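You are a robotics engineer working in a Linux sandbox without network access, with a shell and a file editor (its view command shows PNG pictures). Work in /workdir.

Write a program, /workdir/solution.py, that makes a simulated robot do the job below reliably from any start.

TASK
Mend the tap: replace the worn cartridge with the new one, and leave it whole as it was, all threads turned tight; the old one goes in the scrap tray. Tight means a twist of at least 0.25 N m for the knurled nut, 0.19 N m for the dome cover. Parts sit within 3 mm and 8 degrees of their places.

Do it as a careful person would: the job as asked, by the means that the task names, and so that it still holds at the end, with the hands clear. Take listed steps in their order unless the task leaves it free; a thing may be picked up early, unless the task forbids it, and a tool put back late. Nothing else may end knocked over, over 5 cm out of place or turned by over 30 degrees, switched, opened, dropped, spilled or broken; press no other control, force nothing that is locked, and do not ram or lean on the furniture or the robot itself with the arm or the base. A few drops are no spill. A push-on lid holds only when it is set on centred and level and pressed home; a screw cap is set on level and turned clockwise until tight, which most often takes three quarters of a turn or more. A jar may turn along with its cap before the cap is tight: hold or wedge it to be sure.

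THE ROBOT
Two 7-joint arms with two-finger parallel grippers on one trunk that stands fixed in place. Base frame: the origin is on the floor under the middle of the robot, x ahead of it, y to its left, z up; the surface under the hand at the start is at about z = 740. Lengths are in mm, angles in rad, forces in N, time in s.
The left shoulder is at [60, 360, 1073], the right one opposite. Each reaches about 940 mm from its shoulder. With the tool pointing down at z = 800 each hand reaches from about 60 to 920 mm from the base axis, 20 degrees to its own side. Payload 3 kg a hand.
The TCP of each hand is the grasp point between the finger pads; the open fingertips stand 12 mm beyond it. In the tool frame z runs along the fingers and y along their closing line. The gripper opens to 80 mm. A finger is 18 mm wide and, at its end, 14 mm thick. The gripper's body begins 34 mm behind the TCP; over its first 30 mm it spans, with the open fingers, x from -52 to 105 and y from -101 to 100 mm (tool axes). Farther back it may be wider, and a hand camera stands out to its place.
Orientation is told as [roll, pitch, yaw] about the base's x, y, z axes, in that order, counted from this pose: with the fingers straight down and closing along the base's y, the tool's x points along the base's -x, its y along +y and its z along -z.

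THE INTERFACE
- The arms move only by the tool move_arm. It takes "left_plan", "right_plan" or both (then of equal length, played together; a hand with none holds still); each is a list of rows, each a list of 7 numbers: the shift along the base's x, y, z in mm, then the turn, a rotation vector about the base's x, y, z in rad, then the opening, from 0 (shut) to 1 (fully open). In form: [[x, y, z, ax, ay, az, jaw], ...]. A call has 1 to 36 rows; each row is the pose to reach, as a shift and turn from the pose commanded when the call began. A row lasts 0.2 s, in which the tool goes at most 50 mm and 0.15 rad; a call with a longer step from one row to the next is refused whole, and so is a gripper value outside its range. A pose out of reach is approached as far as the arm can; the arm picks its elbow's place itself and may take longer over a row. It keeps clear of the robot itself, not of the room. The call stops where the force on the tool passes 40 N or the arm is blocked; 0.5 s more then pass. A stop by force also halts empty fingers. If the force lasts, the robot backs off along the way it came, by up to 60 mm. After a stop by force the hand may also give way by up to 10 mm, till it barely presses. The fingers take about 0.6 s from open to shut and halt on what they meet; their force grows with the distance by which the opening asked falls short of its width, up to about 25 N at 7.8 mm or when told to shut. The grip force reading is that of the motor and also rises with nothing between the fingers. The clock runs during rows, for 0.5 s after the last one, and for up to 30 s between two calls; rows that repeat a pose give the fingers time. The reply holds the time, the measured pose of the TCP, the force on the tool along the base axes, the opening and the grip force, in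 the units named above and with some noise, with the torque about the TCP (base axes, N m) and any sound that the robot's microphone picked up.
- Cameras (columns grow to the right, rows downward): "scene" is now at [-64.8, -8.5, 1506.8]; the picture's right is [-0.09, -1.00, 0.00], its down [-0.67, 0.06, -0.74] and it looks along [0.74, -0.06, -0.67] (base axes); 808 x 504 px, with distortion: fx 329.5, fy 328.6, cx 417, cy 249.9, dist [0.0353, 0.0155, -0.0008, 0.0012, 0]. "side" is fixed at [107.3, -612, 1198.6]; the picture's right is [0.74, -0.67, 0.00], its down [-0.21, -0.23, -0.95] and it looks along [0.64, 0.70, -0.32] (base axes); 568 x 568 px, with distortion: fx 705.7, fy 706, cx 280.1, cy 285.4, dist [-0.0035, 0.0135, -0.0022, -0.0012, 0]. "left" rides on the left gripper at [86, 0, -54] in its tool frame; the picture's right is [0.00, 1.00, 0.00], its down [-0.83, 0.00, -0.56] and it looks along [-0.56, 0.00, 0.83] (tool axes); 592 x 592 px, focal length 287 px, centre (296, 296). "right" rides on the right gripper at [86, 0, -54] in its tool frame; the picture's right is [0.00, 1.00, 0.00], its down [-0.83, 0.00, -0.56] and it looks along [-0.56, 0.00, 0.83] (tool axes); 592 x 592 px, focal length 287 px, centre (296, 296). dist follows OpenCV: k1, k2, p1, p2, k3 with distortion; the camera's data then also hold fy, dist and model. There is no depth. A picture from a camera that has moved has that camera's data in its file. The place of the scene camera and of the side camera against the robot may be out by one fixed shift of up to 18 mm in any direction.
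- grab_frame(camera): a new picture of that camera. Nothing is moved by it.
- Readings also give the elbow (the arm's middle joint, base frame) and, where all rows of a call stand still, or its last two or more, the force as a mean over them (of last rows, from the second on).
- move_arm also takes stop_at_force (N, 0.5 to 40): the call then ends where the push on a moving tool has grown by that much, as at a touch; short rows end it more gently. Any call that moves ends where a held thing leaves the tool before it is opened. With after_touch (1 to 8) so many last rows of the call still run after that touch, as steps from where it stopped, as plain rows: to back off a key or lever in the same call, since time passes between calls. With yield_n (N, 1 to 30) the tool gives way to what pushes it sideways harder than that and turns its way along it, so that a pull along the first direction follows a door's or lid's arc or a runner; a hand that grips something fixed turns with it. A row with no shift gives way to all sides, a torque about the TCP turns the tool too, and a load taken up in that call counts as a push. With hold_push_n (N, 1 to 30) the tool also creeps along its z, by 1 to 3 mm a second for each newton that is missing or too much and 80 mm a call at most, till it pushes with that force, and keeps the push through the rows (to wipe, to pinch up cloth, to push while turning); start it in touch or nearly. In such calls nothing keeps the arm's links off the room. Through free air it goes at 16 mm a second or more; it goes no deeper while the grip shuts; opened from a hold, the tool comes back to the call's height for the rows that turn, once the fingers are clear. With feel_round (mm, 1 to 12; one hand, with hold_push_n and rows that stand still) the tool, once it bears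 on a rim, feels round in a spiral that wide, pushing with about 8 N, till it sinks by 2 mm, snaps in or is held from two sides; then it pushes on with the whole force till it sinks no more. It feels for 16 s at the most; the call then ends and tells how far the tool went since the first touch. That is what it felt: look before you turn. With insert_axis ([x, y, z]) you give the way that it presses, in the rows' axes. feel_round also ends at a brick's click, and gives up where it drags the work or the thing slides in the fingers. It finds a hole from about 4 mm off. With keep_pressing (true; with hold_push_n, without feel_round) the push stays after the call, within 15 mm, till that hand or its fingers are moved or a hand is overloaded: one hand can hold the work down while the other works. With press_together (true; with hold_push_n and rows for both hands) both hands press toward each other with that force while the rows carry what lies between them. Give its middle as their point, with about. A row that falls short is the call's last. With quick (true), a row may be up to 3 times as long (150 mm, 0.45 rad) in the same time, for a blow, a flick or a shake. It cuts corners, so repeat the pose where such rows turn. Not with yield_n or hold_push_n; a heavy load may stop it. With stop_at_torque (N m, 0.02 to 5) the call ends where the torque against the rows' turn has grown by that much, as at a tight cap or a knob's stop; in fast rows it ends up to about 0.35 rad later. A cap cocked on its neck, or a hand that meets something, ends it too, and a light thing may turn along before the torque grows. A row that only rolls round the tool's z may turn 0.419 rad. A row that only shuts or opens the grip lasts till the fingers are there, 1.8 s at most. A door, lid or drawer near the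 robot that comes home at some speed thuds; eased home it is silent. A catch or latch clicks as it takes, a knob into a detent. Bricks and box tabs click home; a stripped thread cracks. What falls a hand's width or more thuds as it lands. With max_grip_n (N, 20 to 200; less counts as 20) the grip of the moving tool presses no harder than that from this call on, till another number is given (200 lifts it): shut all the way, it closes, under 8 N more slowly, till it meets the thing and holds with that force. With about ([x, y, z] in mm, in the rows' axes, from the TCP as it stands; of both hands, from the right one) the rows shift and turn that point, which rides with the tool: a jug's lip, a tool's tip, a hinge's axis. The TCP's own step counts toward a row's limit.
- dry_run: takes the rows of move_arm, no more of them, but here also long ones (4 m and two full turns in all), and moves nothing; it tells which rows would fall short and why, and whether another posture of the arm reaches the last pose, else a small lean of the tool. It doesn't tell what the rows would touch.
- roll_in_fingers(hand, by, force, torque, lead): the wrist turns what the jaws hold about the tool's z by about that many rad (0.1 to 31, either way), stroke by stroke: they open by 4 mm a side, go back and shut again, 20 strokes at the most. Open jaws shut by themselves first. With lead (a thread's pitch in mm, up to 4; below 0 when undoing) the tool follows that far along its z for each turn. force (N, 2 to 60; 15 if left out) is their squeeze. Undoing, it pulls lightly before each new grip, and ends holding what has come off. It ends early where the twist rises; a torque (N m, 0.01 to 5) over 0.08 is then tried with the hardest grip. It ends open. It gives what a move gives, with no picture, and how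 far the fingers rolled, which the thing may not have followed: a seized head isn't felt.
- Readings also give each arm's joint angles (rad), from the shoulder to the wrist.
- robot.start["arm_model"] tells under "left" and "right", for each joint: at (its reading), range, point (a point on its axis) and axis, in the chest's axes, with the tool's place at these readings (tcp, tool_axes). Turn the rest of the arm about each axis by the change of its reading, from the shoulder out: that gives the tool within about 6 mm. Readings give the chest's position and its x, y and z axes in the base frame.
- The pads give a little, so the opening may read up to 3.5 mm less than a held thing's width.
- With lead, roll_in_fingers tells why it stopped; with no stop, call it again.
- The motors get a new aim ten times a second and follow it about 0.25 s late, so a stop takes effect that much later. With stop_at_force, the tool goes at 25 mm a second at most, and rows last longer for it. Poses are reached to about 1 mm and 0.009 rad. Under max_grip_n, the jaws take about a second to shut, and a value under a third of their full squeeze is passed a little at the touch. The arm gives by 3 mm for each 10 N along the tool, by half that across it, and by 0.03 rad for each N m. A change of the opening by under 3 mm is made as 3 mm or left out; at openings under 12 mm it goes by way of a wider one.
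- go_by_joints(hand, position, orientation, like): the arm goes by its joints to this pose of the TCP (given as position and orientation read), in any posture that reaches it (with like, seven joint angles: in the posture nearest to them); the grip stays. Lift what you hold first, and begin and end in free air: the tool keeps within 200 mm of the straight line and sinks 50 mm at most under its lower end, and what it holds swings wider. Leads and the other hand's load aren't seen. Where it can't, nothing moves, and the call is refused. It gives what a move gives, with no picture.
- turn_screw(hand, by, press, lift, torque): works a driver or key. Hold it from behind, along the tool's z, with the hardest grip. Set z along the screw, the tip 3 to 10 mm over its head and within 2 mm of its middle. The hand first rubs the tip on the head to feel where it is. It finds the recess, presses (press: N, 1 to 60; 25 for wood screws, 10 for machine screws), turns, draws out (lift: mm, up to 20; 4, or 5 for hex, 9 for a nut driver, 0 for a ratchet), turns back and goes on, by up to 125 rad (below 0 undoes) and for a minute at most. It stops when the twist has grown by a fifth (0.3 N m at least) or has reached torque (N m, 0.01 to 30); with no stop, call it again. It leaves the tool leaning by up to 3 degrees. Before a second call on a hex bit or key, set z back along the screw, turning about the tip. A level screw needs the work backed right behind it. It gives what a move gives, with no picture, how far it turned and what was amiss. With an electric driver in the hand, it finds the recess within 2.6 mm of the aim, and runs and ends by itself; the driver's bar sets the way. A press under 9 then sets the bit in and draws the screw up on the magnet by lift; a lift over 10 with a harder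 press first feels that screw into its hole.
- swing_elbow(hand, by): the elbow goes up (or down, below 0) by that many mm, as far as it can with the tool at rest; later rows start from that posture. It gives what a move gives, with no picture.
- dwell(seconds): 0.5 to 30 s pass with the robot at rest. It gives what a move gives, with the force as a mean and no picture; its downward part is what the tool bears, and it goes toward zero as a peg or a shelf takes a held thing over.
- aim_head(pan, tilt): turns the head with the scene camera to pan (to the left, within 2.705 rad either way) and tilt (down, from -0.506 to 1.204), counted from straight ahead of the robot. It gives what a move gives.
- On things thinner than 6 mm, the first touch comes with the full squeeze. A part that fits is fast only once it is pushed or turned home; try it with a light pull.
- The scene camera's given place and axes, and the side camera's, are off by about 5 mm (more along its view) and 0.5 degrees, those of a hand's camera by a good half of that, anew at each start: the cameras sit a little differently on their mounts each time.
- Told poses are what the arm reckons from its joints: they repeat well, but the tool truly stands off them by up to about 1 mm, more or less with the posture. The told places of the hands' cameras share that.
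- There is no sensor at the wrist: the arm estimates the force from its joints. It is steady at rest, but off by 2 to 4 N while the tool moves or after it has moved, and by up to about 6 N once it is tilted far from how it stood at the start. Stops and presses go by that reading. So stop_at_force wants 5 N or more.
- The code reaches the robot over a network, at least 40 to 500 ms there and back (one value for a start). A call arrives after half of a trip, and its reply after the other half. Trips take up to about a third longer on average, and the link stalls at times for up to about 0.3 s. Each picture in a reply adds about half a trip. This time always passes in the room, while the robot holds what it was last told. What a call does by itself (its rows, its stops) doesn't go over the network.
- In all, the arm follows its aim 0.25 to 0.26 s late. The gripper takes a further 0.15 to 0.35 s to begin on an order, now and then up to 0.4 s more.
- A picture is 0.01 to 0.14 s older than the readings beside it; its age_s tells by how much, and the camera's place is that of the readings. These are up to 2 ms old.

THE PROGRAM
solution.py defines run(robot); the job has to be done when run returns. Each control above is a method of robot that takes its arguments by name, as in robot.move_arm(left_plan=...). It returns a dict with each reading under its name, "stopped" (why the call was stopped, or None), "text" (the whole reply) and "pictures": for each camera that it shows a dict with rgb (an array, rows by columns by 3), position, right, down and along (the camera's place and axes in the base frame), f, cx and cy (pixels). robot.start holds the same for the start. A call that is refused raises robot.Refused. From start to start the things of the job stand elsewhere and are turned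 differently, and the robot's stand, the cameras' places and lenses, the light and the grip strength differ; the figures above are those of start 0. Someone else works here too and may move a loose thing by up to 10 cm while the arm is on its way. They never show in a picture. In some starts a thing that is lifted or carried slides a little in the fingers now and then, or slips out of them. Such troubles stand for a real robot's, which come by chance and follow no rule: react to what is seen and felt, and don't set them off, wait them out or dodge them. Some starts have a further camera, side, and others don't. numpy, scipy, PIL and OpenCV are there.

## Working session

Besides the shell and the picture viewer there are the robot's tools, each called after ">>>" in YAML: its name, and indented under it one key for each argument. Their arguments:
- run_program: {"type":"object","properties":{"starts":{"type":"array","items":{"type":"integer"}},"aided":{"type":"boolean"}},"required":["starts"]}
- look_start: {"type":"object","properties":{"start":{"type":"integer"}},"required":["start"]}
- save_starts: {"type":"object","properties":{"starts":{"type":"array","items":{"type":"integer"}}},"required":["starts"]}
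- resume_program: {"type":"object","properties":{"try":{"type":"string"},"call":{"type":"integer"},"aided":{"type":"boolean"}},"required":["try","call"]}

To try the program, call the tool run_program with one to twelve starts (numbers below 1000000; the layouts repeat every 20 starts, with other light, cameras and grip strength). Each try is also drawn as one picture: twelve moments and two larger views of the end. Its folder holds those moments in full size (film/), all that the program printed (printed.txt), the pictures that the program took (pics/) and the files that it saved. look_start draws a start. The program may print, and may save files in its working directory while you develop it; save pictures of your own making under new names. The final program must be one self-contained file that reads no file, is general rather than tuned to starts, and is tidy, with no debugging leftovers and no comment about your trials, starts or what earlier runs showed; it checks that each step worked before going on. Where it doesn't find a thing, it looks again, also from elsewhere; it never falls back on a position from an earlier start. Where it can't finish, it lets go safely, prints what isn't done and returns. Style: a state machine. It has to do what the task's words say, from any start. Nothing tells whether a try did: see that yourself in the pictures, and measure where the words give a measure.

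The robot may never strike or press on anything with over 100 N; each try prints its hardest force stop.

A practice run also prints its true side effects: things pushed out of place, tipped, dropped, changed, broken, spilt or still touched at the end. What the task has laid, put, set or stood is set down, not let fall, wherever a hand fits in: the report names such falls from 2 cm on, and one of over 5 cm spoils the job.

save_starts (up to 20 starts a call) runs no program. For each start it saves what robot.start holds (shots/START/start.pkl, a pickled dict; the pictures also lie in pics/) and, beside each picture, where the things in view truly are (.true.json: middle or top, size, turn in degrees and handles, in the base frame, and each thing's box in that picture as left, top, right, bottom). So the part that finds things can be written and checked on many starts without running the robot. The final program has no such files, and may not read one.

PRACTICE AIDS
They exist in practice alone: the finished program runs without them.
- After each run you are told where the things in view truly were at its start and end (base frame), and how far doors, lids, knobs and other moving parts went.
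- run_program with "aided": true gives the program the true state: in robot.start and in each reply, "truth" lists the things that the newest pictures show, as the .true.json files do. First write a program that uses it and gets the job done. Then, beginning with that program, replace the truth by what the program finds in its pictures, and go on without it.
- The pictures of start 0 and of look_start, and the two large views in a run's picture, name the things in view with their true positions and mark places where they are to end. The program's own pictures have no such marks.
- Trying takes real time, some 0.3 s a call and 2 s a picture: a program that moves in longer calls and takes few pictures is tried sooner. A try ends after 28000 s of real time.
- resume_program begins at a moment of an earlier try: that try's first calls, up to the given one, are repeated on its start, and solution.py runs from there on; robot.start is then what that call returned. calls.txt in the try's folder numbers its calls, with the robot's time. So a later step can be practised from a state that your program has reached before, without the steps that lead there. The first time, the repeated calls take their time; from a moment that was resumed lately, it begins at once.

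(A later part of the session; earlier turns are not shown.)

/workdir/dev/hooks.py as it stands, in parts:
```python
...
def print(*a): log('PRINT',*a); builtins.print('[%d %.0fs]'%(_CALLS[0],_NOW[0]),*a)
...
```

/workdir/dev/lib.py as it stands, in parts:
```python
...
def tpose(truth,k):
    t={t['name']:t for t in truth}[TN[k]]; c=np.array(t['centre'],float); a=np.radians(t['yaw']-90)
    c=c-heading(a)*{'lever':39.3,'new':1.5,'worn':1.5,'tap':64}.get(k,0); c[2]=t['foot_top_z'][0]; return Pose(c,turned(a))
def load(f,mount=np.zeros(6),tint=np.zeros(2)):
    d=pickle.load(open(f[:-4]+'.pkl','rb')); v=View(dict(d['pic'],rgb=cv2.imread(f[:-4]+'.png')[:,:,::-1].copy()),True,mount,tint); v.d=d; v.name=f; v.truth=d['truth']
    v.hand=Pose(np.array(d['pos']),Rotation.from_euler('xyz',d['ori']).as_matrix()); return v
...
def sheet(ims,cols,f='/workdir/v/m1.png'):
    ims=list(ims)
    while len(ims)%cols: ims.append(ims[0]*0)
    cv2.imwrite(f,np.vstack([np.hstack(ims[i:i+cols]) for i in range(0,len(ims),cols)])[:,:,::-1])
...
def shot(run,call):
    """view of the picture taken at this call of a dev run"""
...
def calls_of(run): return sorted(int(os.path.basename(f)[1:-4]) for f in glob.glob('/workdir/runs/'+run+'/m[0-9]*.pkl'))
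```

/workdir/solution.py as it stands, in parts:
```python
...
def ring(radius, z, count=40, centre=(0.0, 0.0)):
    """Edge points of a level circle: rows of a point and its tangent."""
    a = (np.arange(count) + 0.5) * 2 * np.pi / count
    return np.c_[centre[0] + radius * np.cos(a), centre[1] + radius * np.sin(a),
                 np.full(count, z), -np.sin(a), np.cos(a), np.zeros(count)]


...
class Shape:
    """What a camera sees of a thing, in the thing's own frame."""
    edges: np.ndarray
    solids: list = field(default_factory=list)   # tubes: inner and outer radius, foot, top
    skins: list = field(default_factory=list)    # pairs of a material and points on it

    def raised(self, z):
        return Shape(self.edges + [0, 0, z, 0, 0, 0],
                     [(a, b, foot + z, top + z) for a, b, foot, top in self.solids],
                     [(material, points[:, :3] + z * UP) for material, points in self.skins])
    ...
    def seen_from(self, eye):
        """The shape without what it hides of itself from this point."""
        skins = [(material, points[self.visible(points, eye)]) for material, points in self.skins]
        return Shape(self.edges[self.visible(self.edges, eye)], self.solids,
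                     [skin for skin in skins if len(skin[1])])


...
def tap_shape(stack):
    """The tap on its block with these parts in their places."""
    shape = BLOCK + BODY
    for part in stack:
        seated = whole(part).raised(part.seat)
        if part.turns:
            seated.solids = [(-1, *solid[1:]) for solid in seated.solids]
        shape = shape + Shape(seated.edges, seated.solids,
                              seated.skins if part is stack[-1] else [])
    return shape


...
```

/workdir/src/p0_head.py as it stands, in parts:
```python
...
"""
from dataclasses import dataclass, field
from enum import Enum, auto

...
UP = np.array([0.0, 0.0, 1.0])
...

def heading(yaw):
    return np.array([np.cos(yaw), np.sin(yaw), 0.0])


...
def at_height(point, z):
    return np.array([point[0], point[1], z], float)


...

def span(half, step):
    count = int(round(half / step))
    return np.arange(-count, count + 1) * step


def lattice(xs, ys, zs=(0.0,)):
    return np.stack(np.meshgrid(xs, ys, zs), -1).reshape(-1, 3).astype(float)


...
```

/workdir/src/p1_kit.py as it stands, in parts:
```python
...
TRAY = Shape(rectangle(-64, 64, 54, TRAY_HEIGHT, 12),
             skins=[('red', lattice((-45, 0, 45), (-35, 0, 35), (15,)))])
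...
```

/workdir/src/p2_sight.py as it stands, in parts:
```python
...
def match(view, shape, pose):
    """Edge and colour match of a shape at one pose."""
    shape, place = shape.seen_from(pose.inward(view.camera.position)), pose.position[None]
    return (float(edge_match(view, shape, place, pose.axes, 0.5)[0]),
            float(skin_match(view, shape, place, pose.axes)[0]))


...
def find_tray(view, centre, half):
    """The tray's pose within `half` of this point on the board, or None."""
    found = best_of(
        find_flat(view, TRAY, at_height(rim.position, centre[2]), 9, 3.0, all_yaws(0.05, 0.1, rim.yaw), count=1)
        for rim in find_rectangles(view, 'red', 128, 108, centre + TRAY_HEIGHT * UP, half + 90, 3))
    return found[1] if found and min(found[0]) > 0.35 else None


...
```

```bash
cd /workdir && ls runs; tail -60 runs/018_start10/log.txt | cut -c1-260
```

```text
002_start0
003_start0
004_start0
005_start0
006_start0
007_start0
008_start0
009_start0
010_start0
011_start0
012_start0
013_start0
014_start1
014_start2
014_start3
014_start4
014_start5
014_start6
015_start7
016_start7
017_start0
017_start1
017_start10
017_start15
017_start19
017_start2
017_start3
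017_start4
017_start5
017_start6
017_start8
017_start9
018_start10
  67  130.2    move l 1 [0.  0.  2.5] 0.00  -> [560.0, 519.7, 767.1] [0.004, -0.506, -0.002] F [0.6, -0.8, -0.3] Mz -0.02 op 0.0 33.4 
  67  130.2 PRINT lean -0.5 spin 0 h 15.0 [ 0.  -0.1 -0. ] [ 0.6 -0.8 -0.3]
  68  130.2    picture scene
  69  132.6    move l 6 [ -0.2   0.1 185. ] 0.00  -> [559.7, 520.3, 952.5] [0.003, -0.504, -0.002] F [-0.3, 0.1, -0.6] Mz 0.01 op 0.0 34.0 
  70  134.4    move l 5 [0. 0. 0.] -0.00  -> [560.4, 520.0, 952.5] [0.005, -0.005, -0.005] F [0.1, -0.7, 0.3] Mz -0.12 op 0.0 33.3 
  71  136.7    move l 7 [0. 0. 0.] 0.00  -> [559.6, 519.2, 952.1] [0.012, -0.807, -0.012] F [0.1, -0.5, -0.4] Mz -0.07 op 0.0 33.3 
  72  138.4    move l 4 [   0.    0. -120.] 0.00  -> [559.5, 520.1, 831.7] [0.011, -0.805, -0.011] F [0.8, -0.9, 0.7] Mz -0.06 op 0.0 33.5 
  73  146.4    move l 36 [  0.    0.  -42.9] 0.00 {'stop_at_force': 6} -> [560.3, 519.7, 788.8] [0.011, -0.805, -0.011] F [-0.1, -0.7, -0.9] Mz 0.15 op 0.0 33.9 
  74  148.4    move l 27 [  0.    0.  -32.1] 0.00 {'stop_at_force': 6} -> [560.3, 519.8, 786.3] [0.01, -0.798, -0.012] F [-0.4, 0.4, 2.0] Mz 0.12 op 0.0 33.4 ['stopped in row 6 (left hand): the force on the tool changed by as much as was asked; the commanded p
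  75  149.7    move l 2 [ 0.   0.  -2.5] -0.00  -> [560.2, 520.3, 785.6] [-0.002, -0.792, 0.0] F [1.8, 1.0, 6.2] Mz 0.08 op 0.0 33.0 
  76  150.8    move l 1 [0.  0.  2.5] 0.00  -> [559.8, 519.8, 786.2] [0.0, -0.799, 0.0] F [-0.8, 1.6, 2.8] Mz -0.04 op 0.0 33.7 
  76  150.8 PRINT lean -0.8 spin 0 h 34.1 [-0.4  0.2 -0. ] [-0.8  1.6  2.8]
  77  150.8    picture scene
  78  153.1    move l 5 [ -0.3   0.2 165.8] 0.00  -> [559.4, 520.5, 951.6] [-0.002, -0.804, 0.005] F [-0.7, 0.6, -0.4] Mz -0.03 op 0.0 33.4 
  79  155.3    move l 7 [0. 0. 0.] 0.00  -> [559.8, 520.4, 951.2] [-0.002, -0.009, 0.004] F [0.2, -0.9, 0.7] Mz 0.05 op 0.0 33.1 
  80  158.2    move l 10 [0. 0. 0.] 0.00  -> [560.2, 519.2, 952.3] [-0.007, -1.112, 0.012] F [-0.9, -1.3, -0.3] Mz 0.02 op 0.0 33.2 
  81  159.6    move l 3 [  0.   0. -90.] 0.00  -> [560.2, 519.3, 861.8] [-0.005, -1.112, 0.01] F [-0.5, -1.1, 0.0] Mz 0.0 op 0.0 33.0 
  82  166.7    move l 36 [  0.   0. -43.] 0.00 {'stop_at_force': 6} -> [559.7, 521.6, 828.0] [-0.012, -1.091, 0.007] F [-0.2, 0.1, -0.4] Mz 0.12 op 0.0 33.1 ['left hand out of reach, approached as far as the arm can: row 31 (row 31: joint 2, 5 at its end (1 is
  83  170.1    move l 36 [  0.   0. -43.] 0.00 {'stop_at_force': 6} -> [559.6, 522.8, 815.6] [-0.029, -1.079, 0.014] F [-0.8, -0.9, 0.5] Mz 0.13 op 0.0 33.6 ['left hand out of reach, approached as far as the arm can: row 13 (row 13: joint 2, 5 at its end (1 is
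  84  171.8    move l 16 [  0.    0.  -19.1] 0.00 {'stop_at_force': 6} -> [560.4, 523.1, 814.8] [-0.028, -1.07, 0.012] F [-0.5, -0.6, -0.2] Mz 0.21 op 0.0 33.4 ['stopped in row 4 (left hand): the force on the tool changed by as much as was asked; the commanded
  85  173.0    move l 2 [ 0.   0.  -2.5] 0.00  -> [559.8, 524.2, 815.6] [-0.012, -1.077, -0.004] F [-1.3, -1.1, 0.1] Mz 0.16 op 0.0 32.9 ['left hand out of reach, approached as far as the arm can: row 2 (row 2: joint 2, 5 at its end (1 is at the sho']
  86  174.0    move l 1 [0.  0.  2.5] 0.00  -> [559.8, 524.7, 817.5] [-0.009, -1.082, -0.01] F [-0.6, 0.3, 0.7] Mz -0.03 op 0.0 33.2 
  86  174.0 PRINT lean -1.1 spin 0 h 65.4 [-0.5  0.  -0. ] [-0.6  0.3  0.7]
  87  174.0    picture scene
  88  176.2    move l 4 [ -0.4  -3.1 137.3] 0.00  -> [559.8, 520.4, 954.6] [-0.011, -1.078, -0.008] F [-0.4, -0.8, -0.6] Mz 0.01 op 0.0 33.4 
  89  177.2    move l 1 [ 0.2 -0.4 -2.5] 0.01  -> [559.7, 520.7, 952.3] [-0.004, -1.107, -0.009] F [-0.5, -0.7, -0.2] Mz 0.1 op 0.0 33.2 
  90  180.0    move l 10 [0. 0. 0.] 0.01  -> [559.8, 520.5, 952.3] [0.001, -0.002, 0.002] F [-0.6, 0.8, 0.4] Mz -0.14 op 0.0 33.4 
  91  184.6    move l 19 [0. 0. 0.] -1.52  -> [559.7, 520.4, 952.7] [0.597, -0.004, -1.569] F [-0.8, -0.6, 0.1] Mz 0.05 op 0.0 32.9 
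  92  186.2    move l 4 [   0.    0. -140.] 0.00  -> [560.0, 520.3, 812.0] [0.599, -0.005, -1.568] F [0.0, 0.1, 0.2] Mz 0.03 op 0.0 33.4 
  93  194.0    move l 36 [  0.   0. -43.] 0.00 {'stop_at_force': 6} -> [560.0, 520.2, 774.9] [0.592, -0.003, -1.567] F [0.0, -0.6, 2.1] Mz 0.0 op 0.0 33.0 ['stopped in row 35 (left hand): the force on the tool changed by as much as was asked; the commanded pos
  94  195.2    move l 2 [ 0.   0.  -2.5] 0.00  -> [560.0, 520.1, 774.9] [0.59, 0.002, -1.569] F [4.0, -1.1, 8.9] Mz 0.1 op 0.0 33.9 
  95  196.2    move l 1 [0.  0.  2.5] 0.00  -> [559.8, 520.2, 775.7] [0.599, 0.0, -1.568] F [0.1, -0.6, 4.1] Mz 0.15 op 0.0 33.0 
  95  196.2 PRINT lean -0.6 spin -1.5707963267948966 h 23.6 [-0.1  0.3  0.1] [ 0.1 -0.6  4.1]
  96  196.2    picture scene
  97  198.8    move l 6 [  0.   -0.2 177.2] 0.00  -> [560.0, 520.3, 951.9] [0.607, 0.0, -1.569] F [-1.1, -0.5, -0.4] Mz 0.04 op 0.0 33.5 
  98  203.4    move l 19 [0. 0. 0.] 1.52  -> [560.1, 520.6, 952.0] [0.004, -0.002, 0.0] F [-0.3, -0.6, 0.5] Mz -0.23 op 0.0 33.3 
 100  208.7    move l 21 [  27.2 -319.8    0. ] -2.44  -> [587.7, 200.7, 952.1] [0.005, -0.003, -2.443] F [-0.4, -0.7, -0.9] Mz -0.05 op 0.0 32.6 
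 101  208.7    picture left
 101  208.7 TAP [640.3 245.  752.1] yaw -179.9 tilt 0.0 ERR [ 0.3 -0.   0.1] 0.1 truetilt 0 [0.67, 0.82]
 102  211.2    move l 2 [53.1 44.8  0. ] 0.00  -> [640.6, 245.8, 951.5] [0.01, -0.002, -2.442] F [-0.8, -0.6, 0.3] Mz -0.1 op 59.7 0.1 
 103  212.2    move l 1 [  0.   0. -15.] 0.00  -> [640.3, 245.5, 937.0] [0.009, 0.0, -2.442] F [-0.8, -0.8, 0.1] Mz -0.07 op 59.7 0.0 
 104  215.0    move l 10 [  0.   0. -37.] 0.00 {'stop_at_force': 10} -> [640.1, 245.6, 899.8] [0.01, 0.0, -2.442] F [-0.7, -0.8, 1.0] Mz -0.15 op 59.7 0.1 
 105  216.4    move l 3 [0. 0. 0.] -0.00  -> [640.0, 245.2, 900.4] [0.01, -0.358, -2.445] F [-0.4, 0.3, -0.1] Mz -0.21 op 59.7 0.0 
 106  216.4 PRINT [570.5 159.8 796.1] 1.5727424605001479 every row is in reach
 107  220.8    move r 16 [ 170.5  495.8 -195.9] 1.57  -> [570.4, 11.0, 895.8] [0.006, 0.0, 1.574] F [-1.3, -0.1, -0.3] Mz -0.02 op 0.0 31.2 
 108  221.9    move r 2 [  0.   0. -70.] 0.00  -> [570.6, 10.3, 826.8] [0.002, -0.004, 1.57] F [1.1, 0.7, 0.2] Mz 0.12 op 0.0 31.6 
 109  223.8    move r 5 [  0. 150.   0.] 0.00  -> [570.0, 159.9, 825.9] [0.003, 0.002, 1.571] F [-0.2, 0.5, 0.1] Mz 0.05 op 0.0 31.1 
 110  224.8    move r 1 [  0.   0. -26.] 0.00  -> [570.7, 160.5, 801.0] [0.002, -0.003, 1.571] F [-0.5, 0.9, -0.2] Mz 0.0 op 0.0 31.8 
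 111  227.6    move r 10 [  0.   0. -12.] 0.00  -> [570.3, 160.6, 798.4] [0.0, 0.0, 1.571] F [-9.1, -7.8, 21.3] Mz -0.06 op 0.0 31.4 
 112  227.6    picture scene
 113  227.6    picture right
 114  230.7    move l 2 [0. 0. 0.] 0.00 {'max_grip_n': 200} -> [640.0, 245.0, 899.9] [0.011, -0.354, -2.444] F [2.6, 1.0, 0.1] Mz -0.31 op 43.3 43.5 
 115  231.9    move l 2 [0.  0.  2.5] 0.00  -> [640.0, 245.0, 899.9] [0.011, -0.354, -2.444] F [3.5, 0.4, -4.3] Mz -0.3 op 43.3 43.1 
 116  233.1    move l 2 [0.  0.  2.5] 0.00  -> [639.9, 245.0, 899.9] [0.011, -0.354, -2.444] F [5.1, -0.2, -11.2] Mz -0.29 op 43.3 43.2 
 117  234.3    move l 2 [0.  0.  2.5] 0.00  -> [639.7, 245.2, 900.0] [0.009, -0.352, -2.442] F [3.3, -0.3, -15.5] Mz -0.25 op 43.3 43.1 
 118  235.5    move l 2 [0.  0.  2.5] 0.00  -> [638.8, 245.6, 900.8] [0.004, -0.354, -2.44] F [0.7, 0.7, -23.3] Mz -0.35 op 43.5 42.9 
 119  236.9    move l 2 [0.  0.  2.5] 0.00  -> [640.1, 244.9, 914.4] [0.012, -0.351, -2.445] F [0.0, 1.0, 1.9] Mz -0.33 op 43.3 42.6 ['heard: pop']
 120  236.9    picture scene
 121  238.6    move r 2 [ 0.  0. 38.] 0.00  -> [570.3, 160.3, 825.3] [0.003, -0.002, 1.571] F [0.7, -1.3, -0.4] Mz 0.02 op 0.0 31.6 
 121  238.6 END cpu 1
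```

```bash
cd /workdir && grep -h "TRUTH MOVED" runs/017*/log.txt runs/015*/log.txt | cut -c1-170 | head -30; echo; grep -E "PRINT|STATE|TRAY|LOCATE" runs/017_start15/log.txt | head -14 | cut -c1-200; for r in runs/017*; do echo -n "$r: "; grep -B1 "heard: pop" $r/log.txt | head -1 | sed 's/.*F \(\[[^]]*\]\).*op \(.*\)/\1 \2/' | cut -c1-60; done
```

```text
  77  138.2 TRUTH MOVED mixer lever [567.0, 259.0, 808.0] 67.0 -> [566.0, 261.0, 769.0] 67.0 0
 132  236.6 TRUTH MOVED dome cover [691.0, 274.0, 804.0] -8.0 -> [692.0, 275.0, 764.0] -8.0 0
 200  364.6 TRUTH MOVED knurled nut [612.0, 335.0, 799.0] -92.0 -> [613.0, 336.0, 759.0] -92.0 0
 243  447.3 TRUTH MOVED worn cartridge [650.0, -239.0, 833.0] -103.0 -> [648.0, -239.0, 792.0] -103.0 0
  73  112.2 TRUTH MOVED mixer lever [565.0, 203.0, 809.0] 56.0 -> [564.0, 204.0, 769.0] 56.0 0
 128  194.2 TRUTH MOVED dome cover [673.0, 224.0, 804.0] -5.0 -> [673.0, 225.0, 764.0] -5.0 0
 196  300.9 TRUTH MOVED knurled nut [573.0, 305.0, 798.0] -90.0 -> [574.0, 305.0, 759.0] -90.0 0
 244  369.9 TRUTH MOVED worn cartridge [647.0, -288.0, 833.0] -100.0 -> [646.0, -288.0, 792.0] -100.0 0
  58   92.7 TRUTH MOVED dome cover [640.0, 245.0, 869.0] -90.0 -> [651.0, 246.0, 869.0] -90.0 0
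  58   92.7 TRUTH MOVED old mixer tap [576.0, 245.0, 810.0] -90.0 -> [587.0, 246.0, 810.0] -90.0 0
  84  127.2 TRUTH MOVED dome cover [651.0, 246.0, 869.0] -90.0 -> [661.0, 246.0, 869.0] -90.0 0
  84  127.2 TRUTH MOVED old mixer tap [587.0, 246.0, 810.0] -90.0 -> [597.0, 247.0, 810.0] -90.0 0
 109  160.6 TRUTH MOVED dome cover [661.0, 246.0, 869.0] -90.0 -> [672.0, 248.0, 869.0] -90.0 0
 109  160.6 TRUTH MOVED old mixer tap [597.0, 247.0, 810.0] -90.0 -> [608.0, 248.0, 810.0] -90.0 0
 134  192.9 TRUTH MOVED dome cover [672.0, 248.0, 869.0] -90.0 -> [682.0, 249.0, 869.0] -90.0 0
 134  192.9 TRUTH MOVED old mixer tap [608.0, 248.0, 810.0] -90.0 -> [618.0, 249.0, 810.0] -90.0 0
 159  225.7 TRUTH MOVED dome cover [682.0, 249.0, 869.0] -90.0 -> [693.0, 250.0, 869.0] -90.0 0
 159  225.7 TRUTH MOVED old mixer tap [618.0, 249.0, 810.0] -90.0 -> [629.0, 250.0, 810.0] -90.0 0
 184  258.7 TRUTH MOVED dome cover [693.0, 250.0, 869.0] -90.0 -> [712.0, 251.0, 864.0] -89.0 4
 184  258.7 TRUTH MOVED old mixer tap [629.0, 250.0, 810.0] -90.0 -> [644.0, 250.0, 810.0] -89.0 4
 210  292.8 TRUTH MOVED dome cover [712.0, 251.0, 864.0] -89.0 -> [744.0, 240.0, 862.0] -89.0 6
 210  292.8 TRUTH MOVED old mixer tap [644.0, 250.0, 810.0] -89.0 -> [674.0, 239.0, 810.0] -89.0 6
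 235  325.7 TRUTH MOVED dome cover [744.0, 240.0, 862.0] -89.0 -> [757.0, 240.0, 861.0] -89.0 6
 235  325.7 TRUTH MOVED old mixer tap [674.0, 239.0, 810.0] -89.0 -> [687.0, 239.0, 810.0] -89.0 6
 260  360.0 TRUTH MOVED dome cover [757.0, 240.0, 861.0] -89.0 -> [769.0, 242.0, 861.0] -89.0 6
 260  360.0 TRUTH MOVED old mixer tap [687.0, 239.0, 810.0] -89.0 -> [698.0, 240.0, 810.0] -89.0 6
 286  393.6 TRUTH MOVED dome cover [769.0, 242.0, 861.0] -89.0 -> [778.0, 243.0, 861.0] -88.0 6
 286  393.6 TRUTH MOVED old mixer tap [698.0, 240.0, 810.0] -89.0 -> [708.0, 240.0, 810.0] -88.0 6
 286  393.6 TRUTH MOVED tap leaflet [909.0, 304.0, 873.0] -87.0 -> [916.0, 304.0, 873.0] -88.0 0
 312  427.1 TRUTH MOVED dome cover [778.0, 243.0, 861.0] -88.0 -> [788.0, 244.0, 861.0] -87.0 6

   0    0.0 STATE FIND_TAP None left
   4    5.3 STATE MEASURE None left
  26   38.0 STATE FIND_KIT None left
  33   44.4 LOCATE new cartridge [ 501.2 -138.8  752.6] yaw 50.4 tilt 0.0 ERR [0.1 0.4 0.6] -0.6 truetilt 0
  50   67.7 PRINT FIND_KIT: the scrap tray is not to be found
  50   67.7 STATE RECOVER None left
  50   67.7 STATE CHOOSE None left
  50   67.7 STATE TAKE_OFF lever left
  70   90.5 STATE PUT_DOWN lever left
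  81  107.4 STATE CHOOSE lever left
  81  107.4 STATE TAKE_OFF dome cover left
 124  169.8 PRINT TAKE_OFF: a part has slipped out of the left hand
 124  169.8 STATE RECOVER dome cover left
 125  170.8 STATE CHOOSE dome cover left
runs/017_start0: [1.1, 2.8, -14.7] 43.7 25.4 
runs/017_start1: [0.7, 1.1, -13.4] 43.4 37.3 
runs/017_start10: runs/017_start15: [1.0, -4.1, -16.5] 43.4 33.1 
runs/017_start19: [2.1, 2.0, -10.0] 43.6 32.3 
runs/017_start2: [2.3, 2.8, -5.9] 43.6 40.0 
runs/017_start3: [0.2, 0.8, -13.1] 43.3 42.0 
runs/017_start4: [3.0, -1.0, -13.3] 43.3 42.8 
runs/017_start5: [0.6, -2.5, -7.2] 43.5 26.6 
runs/017_start6: [1.9, 3.1, -13.3] 43.4 33.7 
runs/017_start8: [3.5, -0.5, -12.0] 43.3 35.3 
runs/017_start9: [1.8, 0.7, -8.4] 43.5 34.3 
```

```bash
cd /workdir && grep -B3 -A3 "left the tool" runs/01[57]*/log.txt | cut -c1-330 | sed 's/runs\/0//; s/\/log.txt//' | head -50
```

```text
15_start7- 345  538.1    picture left
15_start7- 345  538.1 HELD dome cover True [-0.4  0.5 -0.3] tilt 0.2 | [641.4 375.5 763.8] yaw 0.0 tilt 0.2 ERR [0.4 0.5 0.8] 112.0 truetilt 0
15_start7- 345  538.1 STATE SEAT dome cover left
15_start7: 347  540.7    move l 7 [  0.    0.  173.2] 0.00  -> [641.8, 374.9, 880.1] [0.0, -0.001, -0.396] F [0.5, 1.3, 0.2] Mz 0.13 op 0.0 30.0 ['stopped in row 5 (left hand): the held thing left the tool; the commanded pose is now the measured one']
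15_start7- 347  540.7 PRINT SEAT: the left hand did not get where it should
15_start7- 347  540.7 STATE RECOVER dome cover left
15_start7- 348  542.1    move l 3 [ 0.   0.  72.3] 0.00  -> [641.6, 374.5, 951.9] [0.0, -0.001, -0.396] F [0.8, -0.8, 0.5] Mz 0.09 op 0.0 29.9 
--
15_start7- 365  557.4    picture left
15_start7- 365  557.4 HELD dome cover True [-0.3  0.7  1.1] tilt 0.4 | [641.1 377.3 765.2] yaw 0.0 tilt 0.2 ERR [0.1 0.3 1.2] 112.0 truetilt 0
15_start7- 365  557.4 STATE SEAT dome cover left
15_start7: 367  559.4    move l 7 [  0.    0.  173.3] 0.00  -> [640.7, 375.9, 874.9] [0.0, -0.003, -0.403] F [1.0, 0.5, 1.6] Mz -0.2 op 43.0 0.0 ['stopped in row 4 (left hand): the held thing left the tool; the commanded pose is now the measured one']
15_start7- 367  559.4 PRINT SEAT: the left hand did not get where it should
15_start7- 367  559.4 STATE RECOVER dome cover left
15_start7- 368  560.9    move l 4 [ 0.   0.  77.5] -0.00  -> [640.4, 375.8, 952.5] [0.0, -0.003, -0.402] F [1.5, -0.4, 0.5] Mz -0.08 op 0.0 30.7 
--
17_start15- 121  164.6    move l 1 [0. 0. 3.] 0.00  -> [640.2, 46.1, 874.9] [0.002, 0.002, -2.485] F [1.2, -1.5, -7.0] Mz -0.09 op 54.2 33.1 
17_start15- 122  166.4    move l 6 [0.  0.  0.6] 2.40 {'stop_at_torque': 0.5} -> [641.1, 46.4, 878.9] [0.002, -0.005, -0.08] F [3.2, 0.1, -0.2] Mz -0.01 op 54.2 32.5 
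17_start15- 123  167.6    move l 3 [0. 0. 6.] 0.00 {'stop_at_force': 8} -> [641.3, 47.0, 884.1] [0.001, -0.005, -0.082] F [4.1, 0.3, -1.4] Mz -0.02 op 54.2 32.5 
17_start15: 124  169.8    move l 8 [ 0.   0.  39.6] 0.00 {'stop_at_force': 12} -> [640.6, 46.9, 924.1] [0.001, -0.003, -0.087] F [1.7, 0.2, -0.2] Mz -0.02 op 44.2 0.0 ['stopped in row 8 (left hand): the held thing left the tool; the commanded pose is now the measured one']
17_start15- 124  169.8 PRINT TAKE_OFF: a part has slipped out of the left hand
17_start15- 124  169.8 STATE RECOVER dome cover left
17_start15- 125  170.8    move l 2 [ 0.   0.  28.6] 0.00  -> [640.8, 46.8, 952.4] [0.001, -0.003, -0.087] F [1.5, 0.0, 0.6] Mz 0.11 op 0.0 24.3 
--
17_start19- 179  251.8    move l 1 [0. 0. 3.] 0.00  -> [688.6, 94.2, 876.2] [0.002, -0.002, -2.382] F [1.5, 0.0, -9.4] Mz 0.07 op 47.9 31.8 
17_start19- 180  253.7    move l 6 [0.  0.  0.6] 2.40 {'stop_at_torque': 0.5} -> [689.6, 94.1, 881.9] [-0.002, -0.003, 0.019] F [1.1, 1.6, 0.0] Mz 0.02 op 47.9 31.9 
17_start19- 181  254.9    move l 3 [0. 0. 6.] 0.00 {'stop_at_force': 8} -> [688.5, 93.4, 885.4] [-0.002, -0.001, 0.019] F [-1.6, 0.2, -1.8] Mz 0.0 op 47.9 31.4 
17_start19: 182  256.7    move l 8 [ 0.   0.  36.4] 0.00 {'stop_at_force': 12} -> [688.6, 94.3, 915.2] [-0.002, -0.003, 0.019] F [-0.1, 0.9, -2.4] Mz -0.02 op 8.6 0.0 ['stopped in row 7 (left hand): the held thing left the tool; the commanded pose is now the measured one']
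17_start19- 182  256.7 PRINT TAKE_OFF: a part has slipped out of the left hand
17_start19- 182  256.7 STATE RECOVER knurled nut left
17_start19- 183  257.7    move l 2 [ 0.   0.  37.1] -0.00  -> [688.6, 93.9, 951.6] [-0.004, -0.001, 0.019] F [-2.1, 2.5, -3.3] Mz 0.0 op 0.0 25.4 
--
17_start5- 468  617.2 HELD new cartridge True [ 1.  -0.4 -1. ] tilt 1.6 | [689.9  94.  873.9] yaw 178.8 tilt 1.3 ERR [ 0.4  0.  -0.1] 0.8 truetilt 0
17_start5- 468  617.2 STATE PUT_DOWN new cartridge left
17_start5- 470  618.8    move l 2 [ 0.  0. 44.] 0.00  -> [689.5, 94.9, 970.5] [0.005, -0.002, -0.396] F [1.4, -0.2, -0.9] Mz -0.21 op 23.9 27.0 
17_start5: 471  621.7    move l 10 [-158.9  280.9    0. ] -0.00  -> [531.0, 375.6, 971.1] [0.002, -0.002, -0.398] F [-0.2, 0.0, 0.2] Mz -0.11 op 0.0 17.9 ['heard: thud', 'stopped in row 10 (left hand): the held thing left the tool; the commanded pose is now the measured one']
17_start5- 471  621.7 PRINT PUT_DOWN: a part has slipped out of the left hand
17_start5- 471  621.7 STATE RECOVER new cartridge left
17_start5- 471  621.7 STATE CHOOSE new cartridge left
--
17_start5- 640  878.4    move l 1 [  0.   0. -32.] 0.00  -> [688.6, 94.0, 920.8] [0.002, 0.0, -0.403] F [0.8, 1.0, 0.3] Mz -0.02 op 40.9 0.1 
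17_start5- 641  881.0    move l 10 [  0.   0. -38.] 0.00 {'stop_at_force': 10} -> [689.0, 94.1, 883.0] [0.002, 0.0, -0.403] F [0.8, 0.7, 0.4] Mz 0.06 op 40.9 0.0 
17_start5- 642  882.8    move l 2 [0. 0. 0.] 0.00  -> [689.3, 94.8, 883.0] [0.002, 0.0, -0.403] F [1.1, 1.7, 0.6] Mz 0.04 op 23.9 27.0 
17_start5: 643  885.0    move l 9 [ 0.  0. 44.] 0.00 {'stop_at_force': 12} -> [688.9, 94.5, 926.8] [0.002, 0.0, -0.403] F [-0.5, 0.9, 0.0] Mz -0.15 op 0.0 16.1 ['stopped in row 9 (left hand): the held thing left the tool; the commanded pose is now the measured one']
17_start5- 643  885.0 PRINT TAKE_OFF: a part has slipped out of the left hand
17_start5- 643  885.0 STATE RECOVER new cartridge left
17_start5- 644  886.1    move l 2 [ 0.   0.  25.9] -0.00  -> [688.5, 94.4, 952.9] [0.002, 0.0, -0.403] F [0.3, -0.3, -0.1] Mz -0.1 op 0.0 17.0 
```

```bash
cd /workdir && cat > /tmp/t.py <<'E'
exec(open('/workdir/dev/lib.py').read())
r='017_start15'; ims=[]
for c in [c for c in calls_of(r) if 33<c<=50]:
    v=shot(r,c)
    try: t=tpose(v.truth,'tray')
    except KeyError: t=None
    cam=v.camera.position; p=find_tray(v,at_height(v.hand.position-20*v.hand.axes[:,0],752),250)
    print(c,cam,t and t.position,p and p.position, t and match(v,TRAY,t))
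    ims.append(cv2.resize(v.rgb,None,fx=.6,fy=.6))
sheet(ims,3)
E
python /tmp/t.py
```

```text
36 [ 514.98  -27.79 1037.27] [ 620. -285.  752.] [ 619.75 -284.41  751.96] (0.24207135601469432, 1.0)
40 [ 551.7 -281.6 1035.8] [ 620. -285.  752.] None (0.11844393830633287, 0.0)
43 [ 505.5  158.1 1036. ] None None None
46 [ 501.9 -283.5 1035.9] [ 620. -285.  752.] None (0.3937358816771492, 0.1111111111111111)
50 [ 507.65  376.01 1037.37] [ 620. -285.  752.] None (0.0, 0.0)
```

View /workdir/v/m1.png

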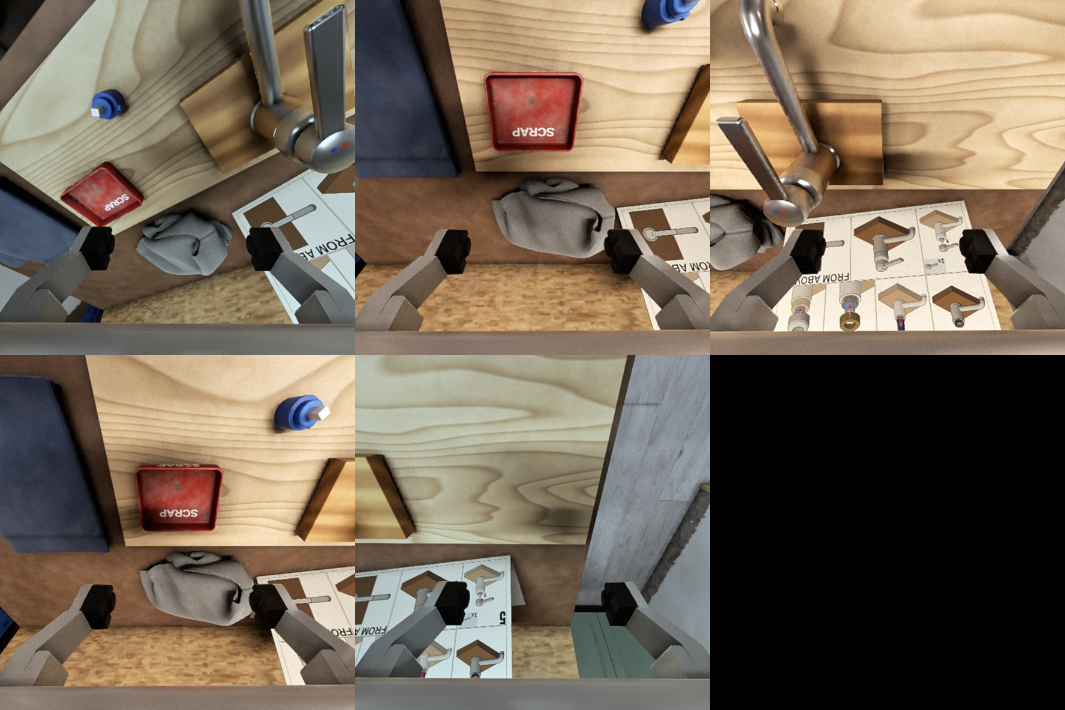

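```bash
cd /workdir && cp -r src /tmp/src_017 && python - <<'E'
import re
p='src/p0_head.py'; s=open(p).read()
s=s.replace('''def heading(yaw):''','''def pitched(angle):
    return Rotation.from_rotvec([0.0, angle, 0.0]).as_matrix()


def heading(yaw):''')
s=s.replace("from dataclasses import dataclass, field\n","from collections import Counter\nfrom contextlib import contextmanager\nfrom dataclasses import dataclass, field\n")
s=s.replace('''def span(half, step):''','''def unit(vector):
    return vector / np.linalg.norm(vector)


def span(half, step):''')
open(p,'w').write(s)
E
cat > src/p1_kit.py <<'E'

# ------------------------------------------------------------------- the kit

def ring(radius, z, count=40, centre=(0.0, 0.0)):
    """Edge points of a level circle: rows of a point and its tangent."""
    a = (np.arange(count) + 0.5) * 2 * np.pi / count
    return np.c_[centre[0] + radius * np.cos(a), centre[1] + radius * np.sin(a),
                 np.full(count, z), -np.sin(a), np.cos(a), np.zeros(count)]


def line(start, end, count):
    start, way = np.array(start, float), np.subtract(end, start)
    share = (np.arange(count)[:, None] + 0.5) / count
    return np.c_[start + share * way, np.tile(unit(way), (count, 1))]


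def path(corners, count):
    return np.vstack([line(a, b, count) for a, b in zip(corners, corners[1:])])


def rectangle(x0, x1, half_y, z, count):
    return path([(x0, -half_y, z), (x1, -half_y, z), (x1, half_y, z),
                 (x0, half_y, z), (x0, -half_y, z)], count)


@dataclass(eq=False)
class Shape:
    """What a camera sees of a thing, in the thing's own frame."""
    edges: np.ndarray
    solids: list = field(default_factory=list)   # tubes: inner and outer radius, foot, top
    skins: list = field(default_factory=list)    # pairs of a material and points on it
    outlined: bool = False                       # the tubes' outlines count as edges too

    def raised(self, z):
        return Shape(self.edges + [0, 0, z, 0, 0, 0],
                     [(a, b, foot + z, top + z) for a, b, foot, top in self.solids],
                     [(material, points[:, :3] + z * UP) for material, points in self.skins],
                     self.outlined)

    def __add__(self, other):
        return Shape(np.vstack([self.edges, other.edges]), self.solids + other.solids,
                     self.skins + other.skins, self.outlined)

    @property
    def cloud(self):
        """Points all over the thing's outside."""
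        rings = [ring(outer, z, 20) for _, outer, foot, top in self.solids
                 for z in np.linspace(foot, top, int((top - foot) / 8) + 2)]
        return np.vstack(rings + [self.edges])[:, :3]

    def visible(self, points, eye):
        rays = eye - points[:, :3]
        rays /= np.linalg.norm(rays, axis=1, keepdims=True)
        probes = points[:, None, :3] + rays[:, None] * np.arange(1.5, 150, 1.5)[:, None]
        radius, z = np.hypot(probes[..., 0], probes[..., 1]), probes[..., 2]
        free = np.ones(len(points), bool)
        for inner, outer, foot, top in self.solids:
            free &= ~((radius > inner) & (radius < outer - 0.4)
                      & (z > foot + 0.4) & (z < top - 0.4)).any(1)
        return free

    def outlines(self, eye):
        """Where the tubes' sides turn away from this point."""
        away, lines = np.hypot(eye[0], eye[1]), []
        for _, outer, foot, top in self.solids:
            count = int((top - foot) * away / np.linalg.norm(eye) / 2)
            for side in (-1, 1) if count and away > outer else ():
                rim = outer * heading(np.arctan2(eye[1], eye[0]) + side * np.arccos(outer / away))
                lines.append(line(rim + foot * UP, rim + top * UP, count))
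        return lines

    def seen_from(self, eye):
        """The shape without what it hides of itself from this point."""
        edges = np.vstack([self.edges] + (self.outlines(eye) if self.outlined else []))
        skins = [(material, points[self.visible(points, eye)]) for material, points in self.skins]
        return Shape(edges[self.visible(edges, eye)], self.solids, [skin for skin in skins if len(skin[1])])


@dataclass(eq=False)
class Part:
    name: str
    shape: Shape            # what of it is round
    width: float            # between the fingers
    waist: float            # the middle of the band that they take, above its foot
    grip: float             # the TCP above its foot
    radius: float
    height: float
    seat: float             # its foot above the tap's foot when it is home
    key: Shape = None       # what tells which way it points
    turns: int = 0          # length of its thread
    tight: float = 0.0      # twist that the task asks for, N m

    @property
    def whole(self):
        return self.shape + self.key if self.key else self.shape

    @property
    def all_round(self):
        """Its round shape as it is seen from any side."""
        return Shape(self.shape.edges, self.shape.solids, self.shape.skins, outlined=True)


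def cartridge(name, material):
    lug = path([(17.4, -3.4, 37), (20.3, -3.4, 37), (20.3, 3.4, 37), (17.4, 3.4, 37)], 3)
    stem = rectangle(-4.45, 4.45, 4.45, 71.5, 4)
    solids = [(-1, 17.4, 0, 38), (-1, 12.3, 37, 52), (-1, 5, 51, 71)]
    body = Shape(np.vstack([ring(17.4, 38), ring(12.3, 52, 28), ring(17.3, 0)]), solids,
                 [(material, np.vstack([ring(15, 38, 10), ring(9, 52, 8), ring(17.4, 19, 8)]))])
    key = Shape(np.vstack([lug, lug, stem]), solids,
                [(material, line((19, -3, 37), (19, 3, 37), 3))])
    return Part(name, body, width=24.5, waist=45, grip=52, radius=20, height=72, seat=78, key=key)


HANDLE_LENGTH = 100.0
LEVER = Part(
    'lever',
    Shape(np.vstack([ring(20, 23, 48), ring(21.8, 0)]),
          [(-1, 20, 0, 23), (-1, 21.8, 0, 8), (-1, 10, 22, 25)]),
    width=44, waist=10, grip=15, radius=22, height=34, seat=133,
    key=Shape(np.vstack([ring(1.8, 26.6, 8, (8, 4)), ring(1.8, 26.6, 8, (8, -4)),
                         line((25, 8.4, 22.8), (99, 8.1, 34.4), 12),
                         line((25, -8.4, 22.8), (99, -8.1, 34.4), 12),
                         line((99, -8, 34.4), (99, 8, 34.4), 4)])))
DOME = Part(
    'dome cover',
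    Shape(np.vstack([ring(26, 21.3), ring(14.25, 25.1), ring(27.5, 0)]),
          [(14.7, 27.5, 0, 19), (14.7, 20, 18, 24.5)]),
    width=55, waist=10, grip=15, radius=28, height=25, seat=104, turns=2, tight=0.19)
NUT = Part(
    'knurled nut',
    Shape(np.vstack([ring(23.75, 14.2), ring(12.9, 14.2), ring(24.2, 0)]),
          [(13.3, 24.2, 0, 14)]),
    width=48.5, waist=7, grip=13.5, radius=25, height=14, seat=106, turns=3, tight=0.25)
WORN = cartridge('worn cartridge', 'beige')
NEW = cartridge('new cartridge', 'blue')
PITCH = 1.5

BLOCK_HEIGHT = 32.0
BLOCK = Shape(rectangle(-55, 84.7, 99.8, BLOCK_HEIGHT, 20), [(-1, 27.3, 30, 104)],
              [('oak', lattice((-35, 15, 65), (-80, -55, 55, 80), (BLOCK_HEIGHT,)))])
BODY = Shape(np.vstack([ring(27.1, 104), ring(20.9, 115), ring(18.7, 115.5)]),
             [(18.9, 20.9, 103, 115)])
COLLAR_HEIGHT = 116.0
TRAY_FLOOR = 3.0
TRAY_HEIGHT = 28.0
TRAY = Shape(rectangle(-64, 64, 54, TRAY_HEIGHT, 12),
             skins=[('red', lattice((-45, 0, 45), (-35, 0, 35), (15,)))])

# In the tap's frame: the block's top, the spout, and the room that is left free behind the board.
SURROUNDINGS = np.vstack(
    [lattice(np.linspace(-55, 85, 15), span(100, 10), (BLOCK_HEIGHT,)),
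     lattice(np.arange(30, 190, 10), (-13, 0, 13), (60, 80, 100))]
    + [lattice((-behind,), span(600, 15), (height,))
       for behind, height in ((110, 25), (110, 50), (118, 80), (125, 110), (135, 140),
                              (145, 170), (165, 220), (182, 270))])


def tap_shape(stack):
    """The tap on its block with these parts in their places."""
    shape = BLOCK + BODY
    for part in stack:
        seated = part.whole.raised(part.seat)
        if part.turns:
            seated.solids = [(-1, *solid[1:]) for solid in seated.solids]
        shape = shape + Shape(seated.edges, seated.solids)
    return shape
E
grep -n "tray" shots/0/pics/*.true.json | head -2; python - <<'E'
import json,glob
f=sorted(glob.glob('/workdir/shots/0/pics/*.true.json'))[0]
for t in json.load(open(f)) if isinstance(json.load(open(f)),list) else json.load(open(f)).values(): print(str(t)[:260])
E
```

```text
shots/0/pics/000_left.true.json:1:{"time_s": 0.0, "things": [{"name": "new cartridge", "centre": [652.0, -59.0, 788.0], "size": [35.0, 38.0, 72.0], "yaw": 171.0, "tilt": 0, "foot_top_z": [752.0, 824.0], "box": [87, 227, 126, 258]}, {"name": "dome cover", "centre": [690.0, 95.0, 869.0], "size": [55.0, 55.0, 25.0], "yaw": -90.0, "tilt": 0, "foot_top_z": [856.0, 881.0], "box": [178, 271, 211, 308]}, {"name": "mixer lever", "centre": [651.0, 95.0, 902.0], "size": [44.0, 123.0, 34.0], "yaw": -90.0, "tilt": 0, "foot_top_z": [885.0, 919.0], "box": [150, 240, 201, 320]}, {"name": "scrap", "top": [670.0, -235.0, 756.0], "size": [124.0, 104.0], "yaw": -90.0}, {"name": "scrap tray", "centre": [670.0, -235.0, 766.0], "size": [130.0, 110.0, 28.0], "yaw": -90.0, "tilt": 0, "foot_top_z": [752.0, 780.0], "box": [0, 216, 67, 281]}, {"name": "grey work shorts", "centre": [899.0, -179.0, 773.0],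 "corners": [[980.0, -303.0, 743.0], [954.0, -74.0, 741.0], [806.0, -105.0, 774.0], [861.0, -328.0, 742.0]], "top_z": 855.0, "own_corners": [[853.0, -169.0, 741.0], [862.0, -298.0, 741.0], [966.0, -298.0, 746.0], [992.0, -149.0, 742.0]], "lies_open": 0.18, "neck": [919.0, -255.0, 741.0], "box": [28, 303, 158, 383]}, {"name": "old mixer tap", "centre": [626.0, 95.0, 810.0], "size": [200.0, 238.0, 116.0], "yaw": -90.0, "tilt": 0, "foot_top_z": [752.0, 868.0], "box": [130, 147, 267, 293]}, {"name": "tap kit board", "centre": [620.0, 95.0, 746.0], "size": [880.0, 320.0, 12.0], "yaw": -90.0, "tilt": 0, "foot_top_z": [740.0, 752.0], "box": [0, 100, 509, 297]}]}
shots/0/pics/000_right.true.json:1:{"time_s": 0.0, "things": [{"name": "new cartridge", "centre": [652.0, -59.0, 788.0], "size": [35.0, 38.0, 72.0], "yaw": 171.0, "tilt": 0, "foot_top_z": [752.0, 824.0], "box": [393, 165, 431, 199]}, {"name": "dome cover", "centre": [690.0, 95.0, 869.0], "size": [55.0, 55.0, 25.0], "yaw": -90.0, "tilt": 0, "foot_top_z": [856.0, 881.0], "box": [534, 210, 592, 262]}, {"name": "mixer lever", "centre": [651.0, 95.0, 902.0], "size": [44.0, 123.0, 34.0], "yaw": -90.0, "tilt": 0, "foot_top_z": [885.0, 919.0], "box": [559, 225, 592, 271]}, {"name": "scrap", "top": [670.0, -235.0, 756.0], "size": [124.0, 104.0], "yaw": -90.0}, {"name": "scrap tray", "centre": [670.0, -235.0, 766.0], "size": [130.0, 110.0, 28.0], "yaw": -90.0, "tilt": 0, "foot_top_z": [752.0, 780.0], "box": [225, 149, 329, 236]}, {"name": "grey work shorts", "centre": [899.0, -179.0, 773.0], "corners": [[980.0, -303.0, 743.0], [954.0, -74.0, 741.0], [806.0, -105.0, 774.0], [861.0, -328.0, 742.0]], "top_z": 855.0, "own_corners": [[853.0, -169.0, 741.0], [862.0, -298.0, 741.0], [966.0, -298.0, 746.0], [992.0, -149.0, 742.0]], "lies_open":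 0.18, "neck": [919.0, -255.0, 741.0], "box": [232, 269, 378, 365]}, {"name": "old mixer tap", "centre": [626.0, 95.0, 810.0], "size": [200.0, 238.0, 116.0], "yaw": -90.0, "tilt": 0, "foot_top_z": [752.0, 868.0], "box": [430, 114, 592, 251]}, {"name": "tap kit board", "centre": [620.0, 95.0, 746.0], "size": [880.0, 320.0, 12.0], "yaw": -90.0, "tilt": 0, "foot_top_z": [740.0, 752.0], "box": [168, 0, 592, 261]}]}
0.0
[{'name': 'new cartridge', 'centre': [652.0, -59.0, 788.0], 'size': [35.0, 38.0, 72.0], 'yaw': 171.0, 'tilt': 0, 'foot_top_z': [752.0, 824.0], 'box': [87, 227, 126, 258]}, {'name': 'dome cover', 'centre': [690.0, 95.0, 869.0], 'size': [55.0, 55.0, 25.0], 'yaw'
```

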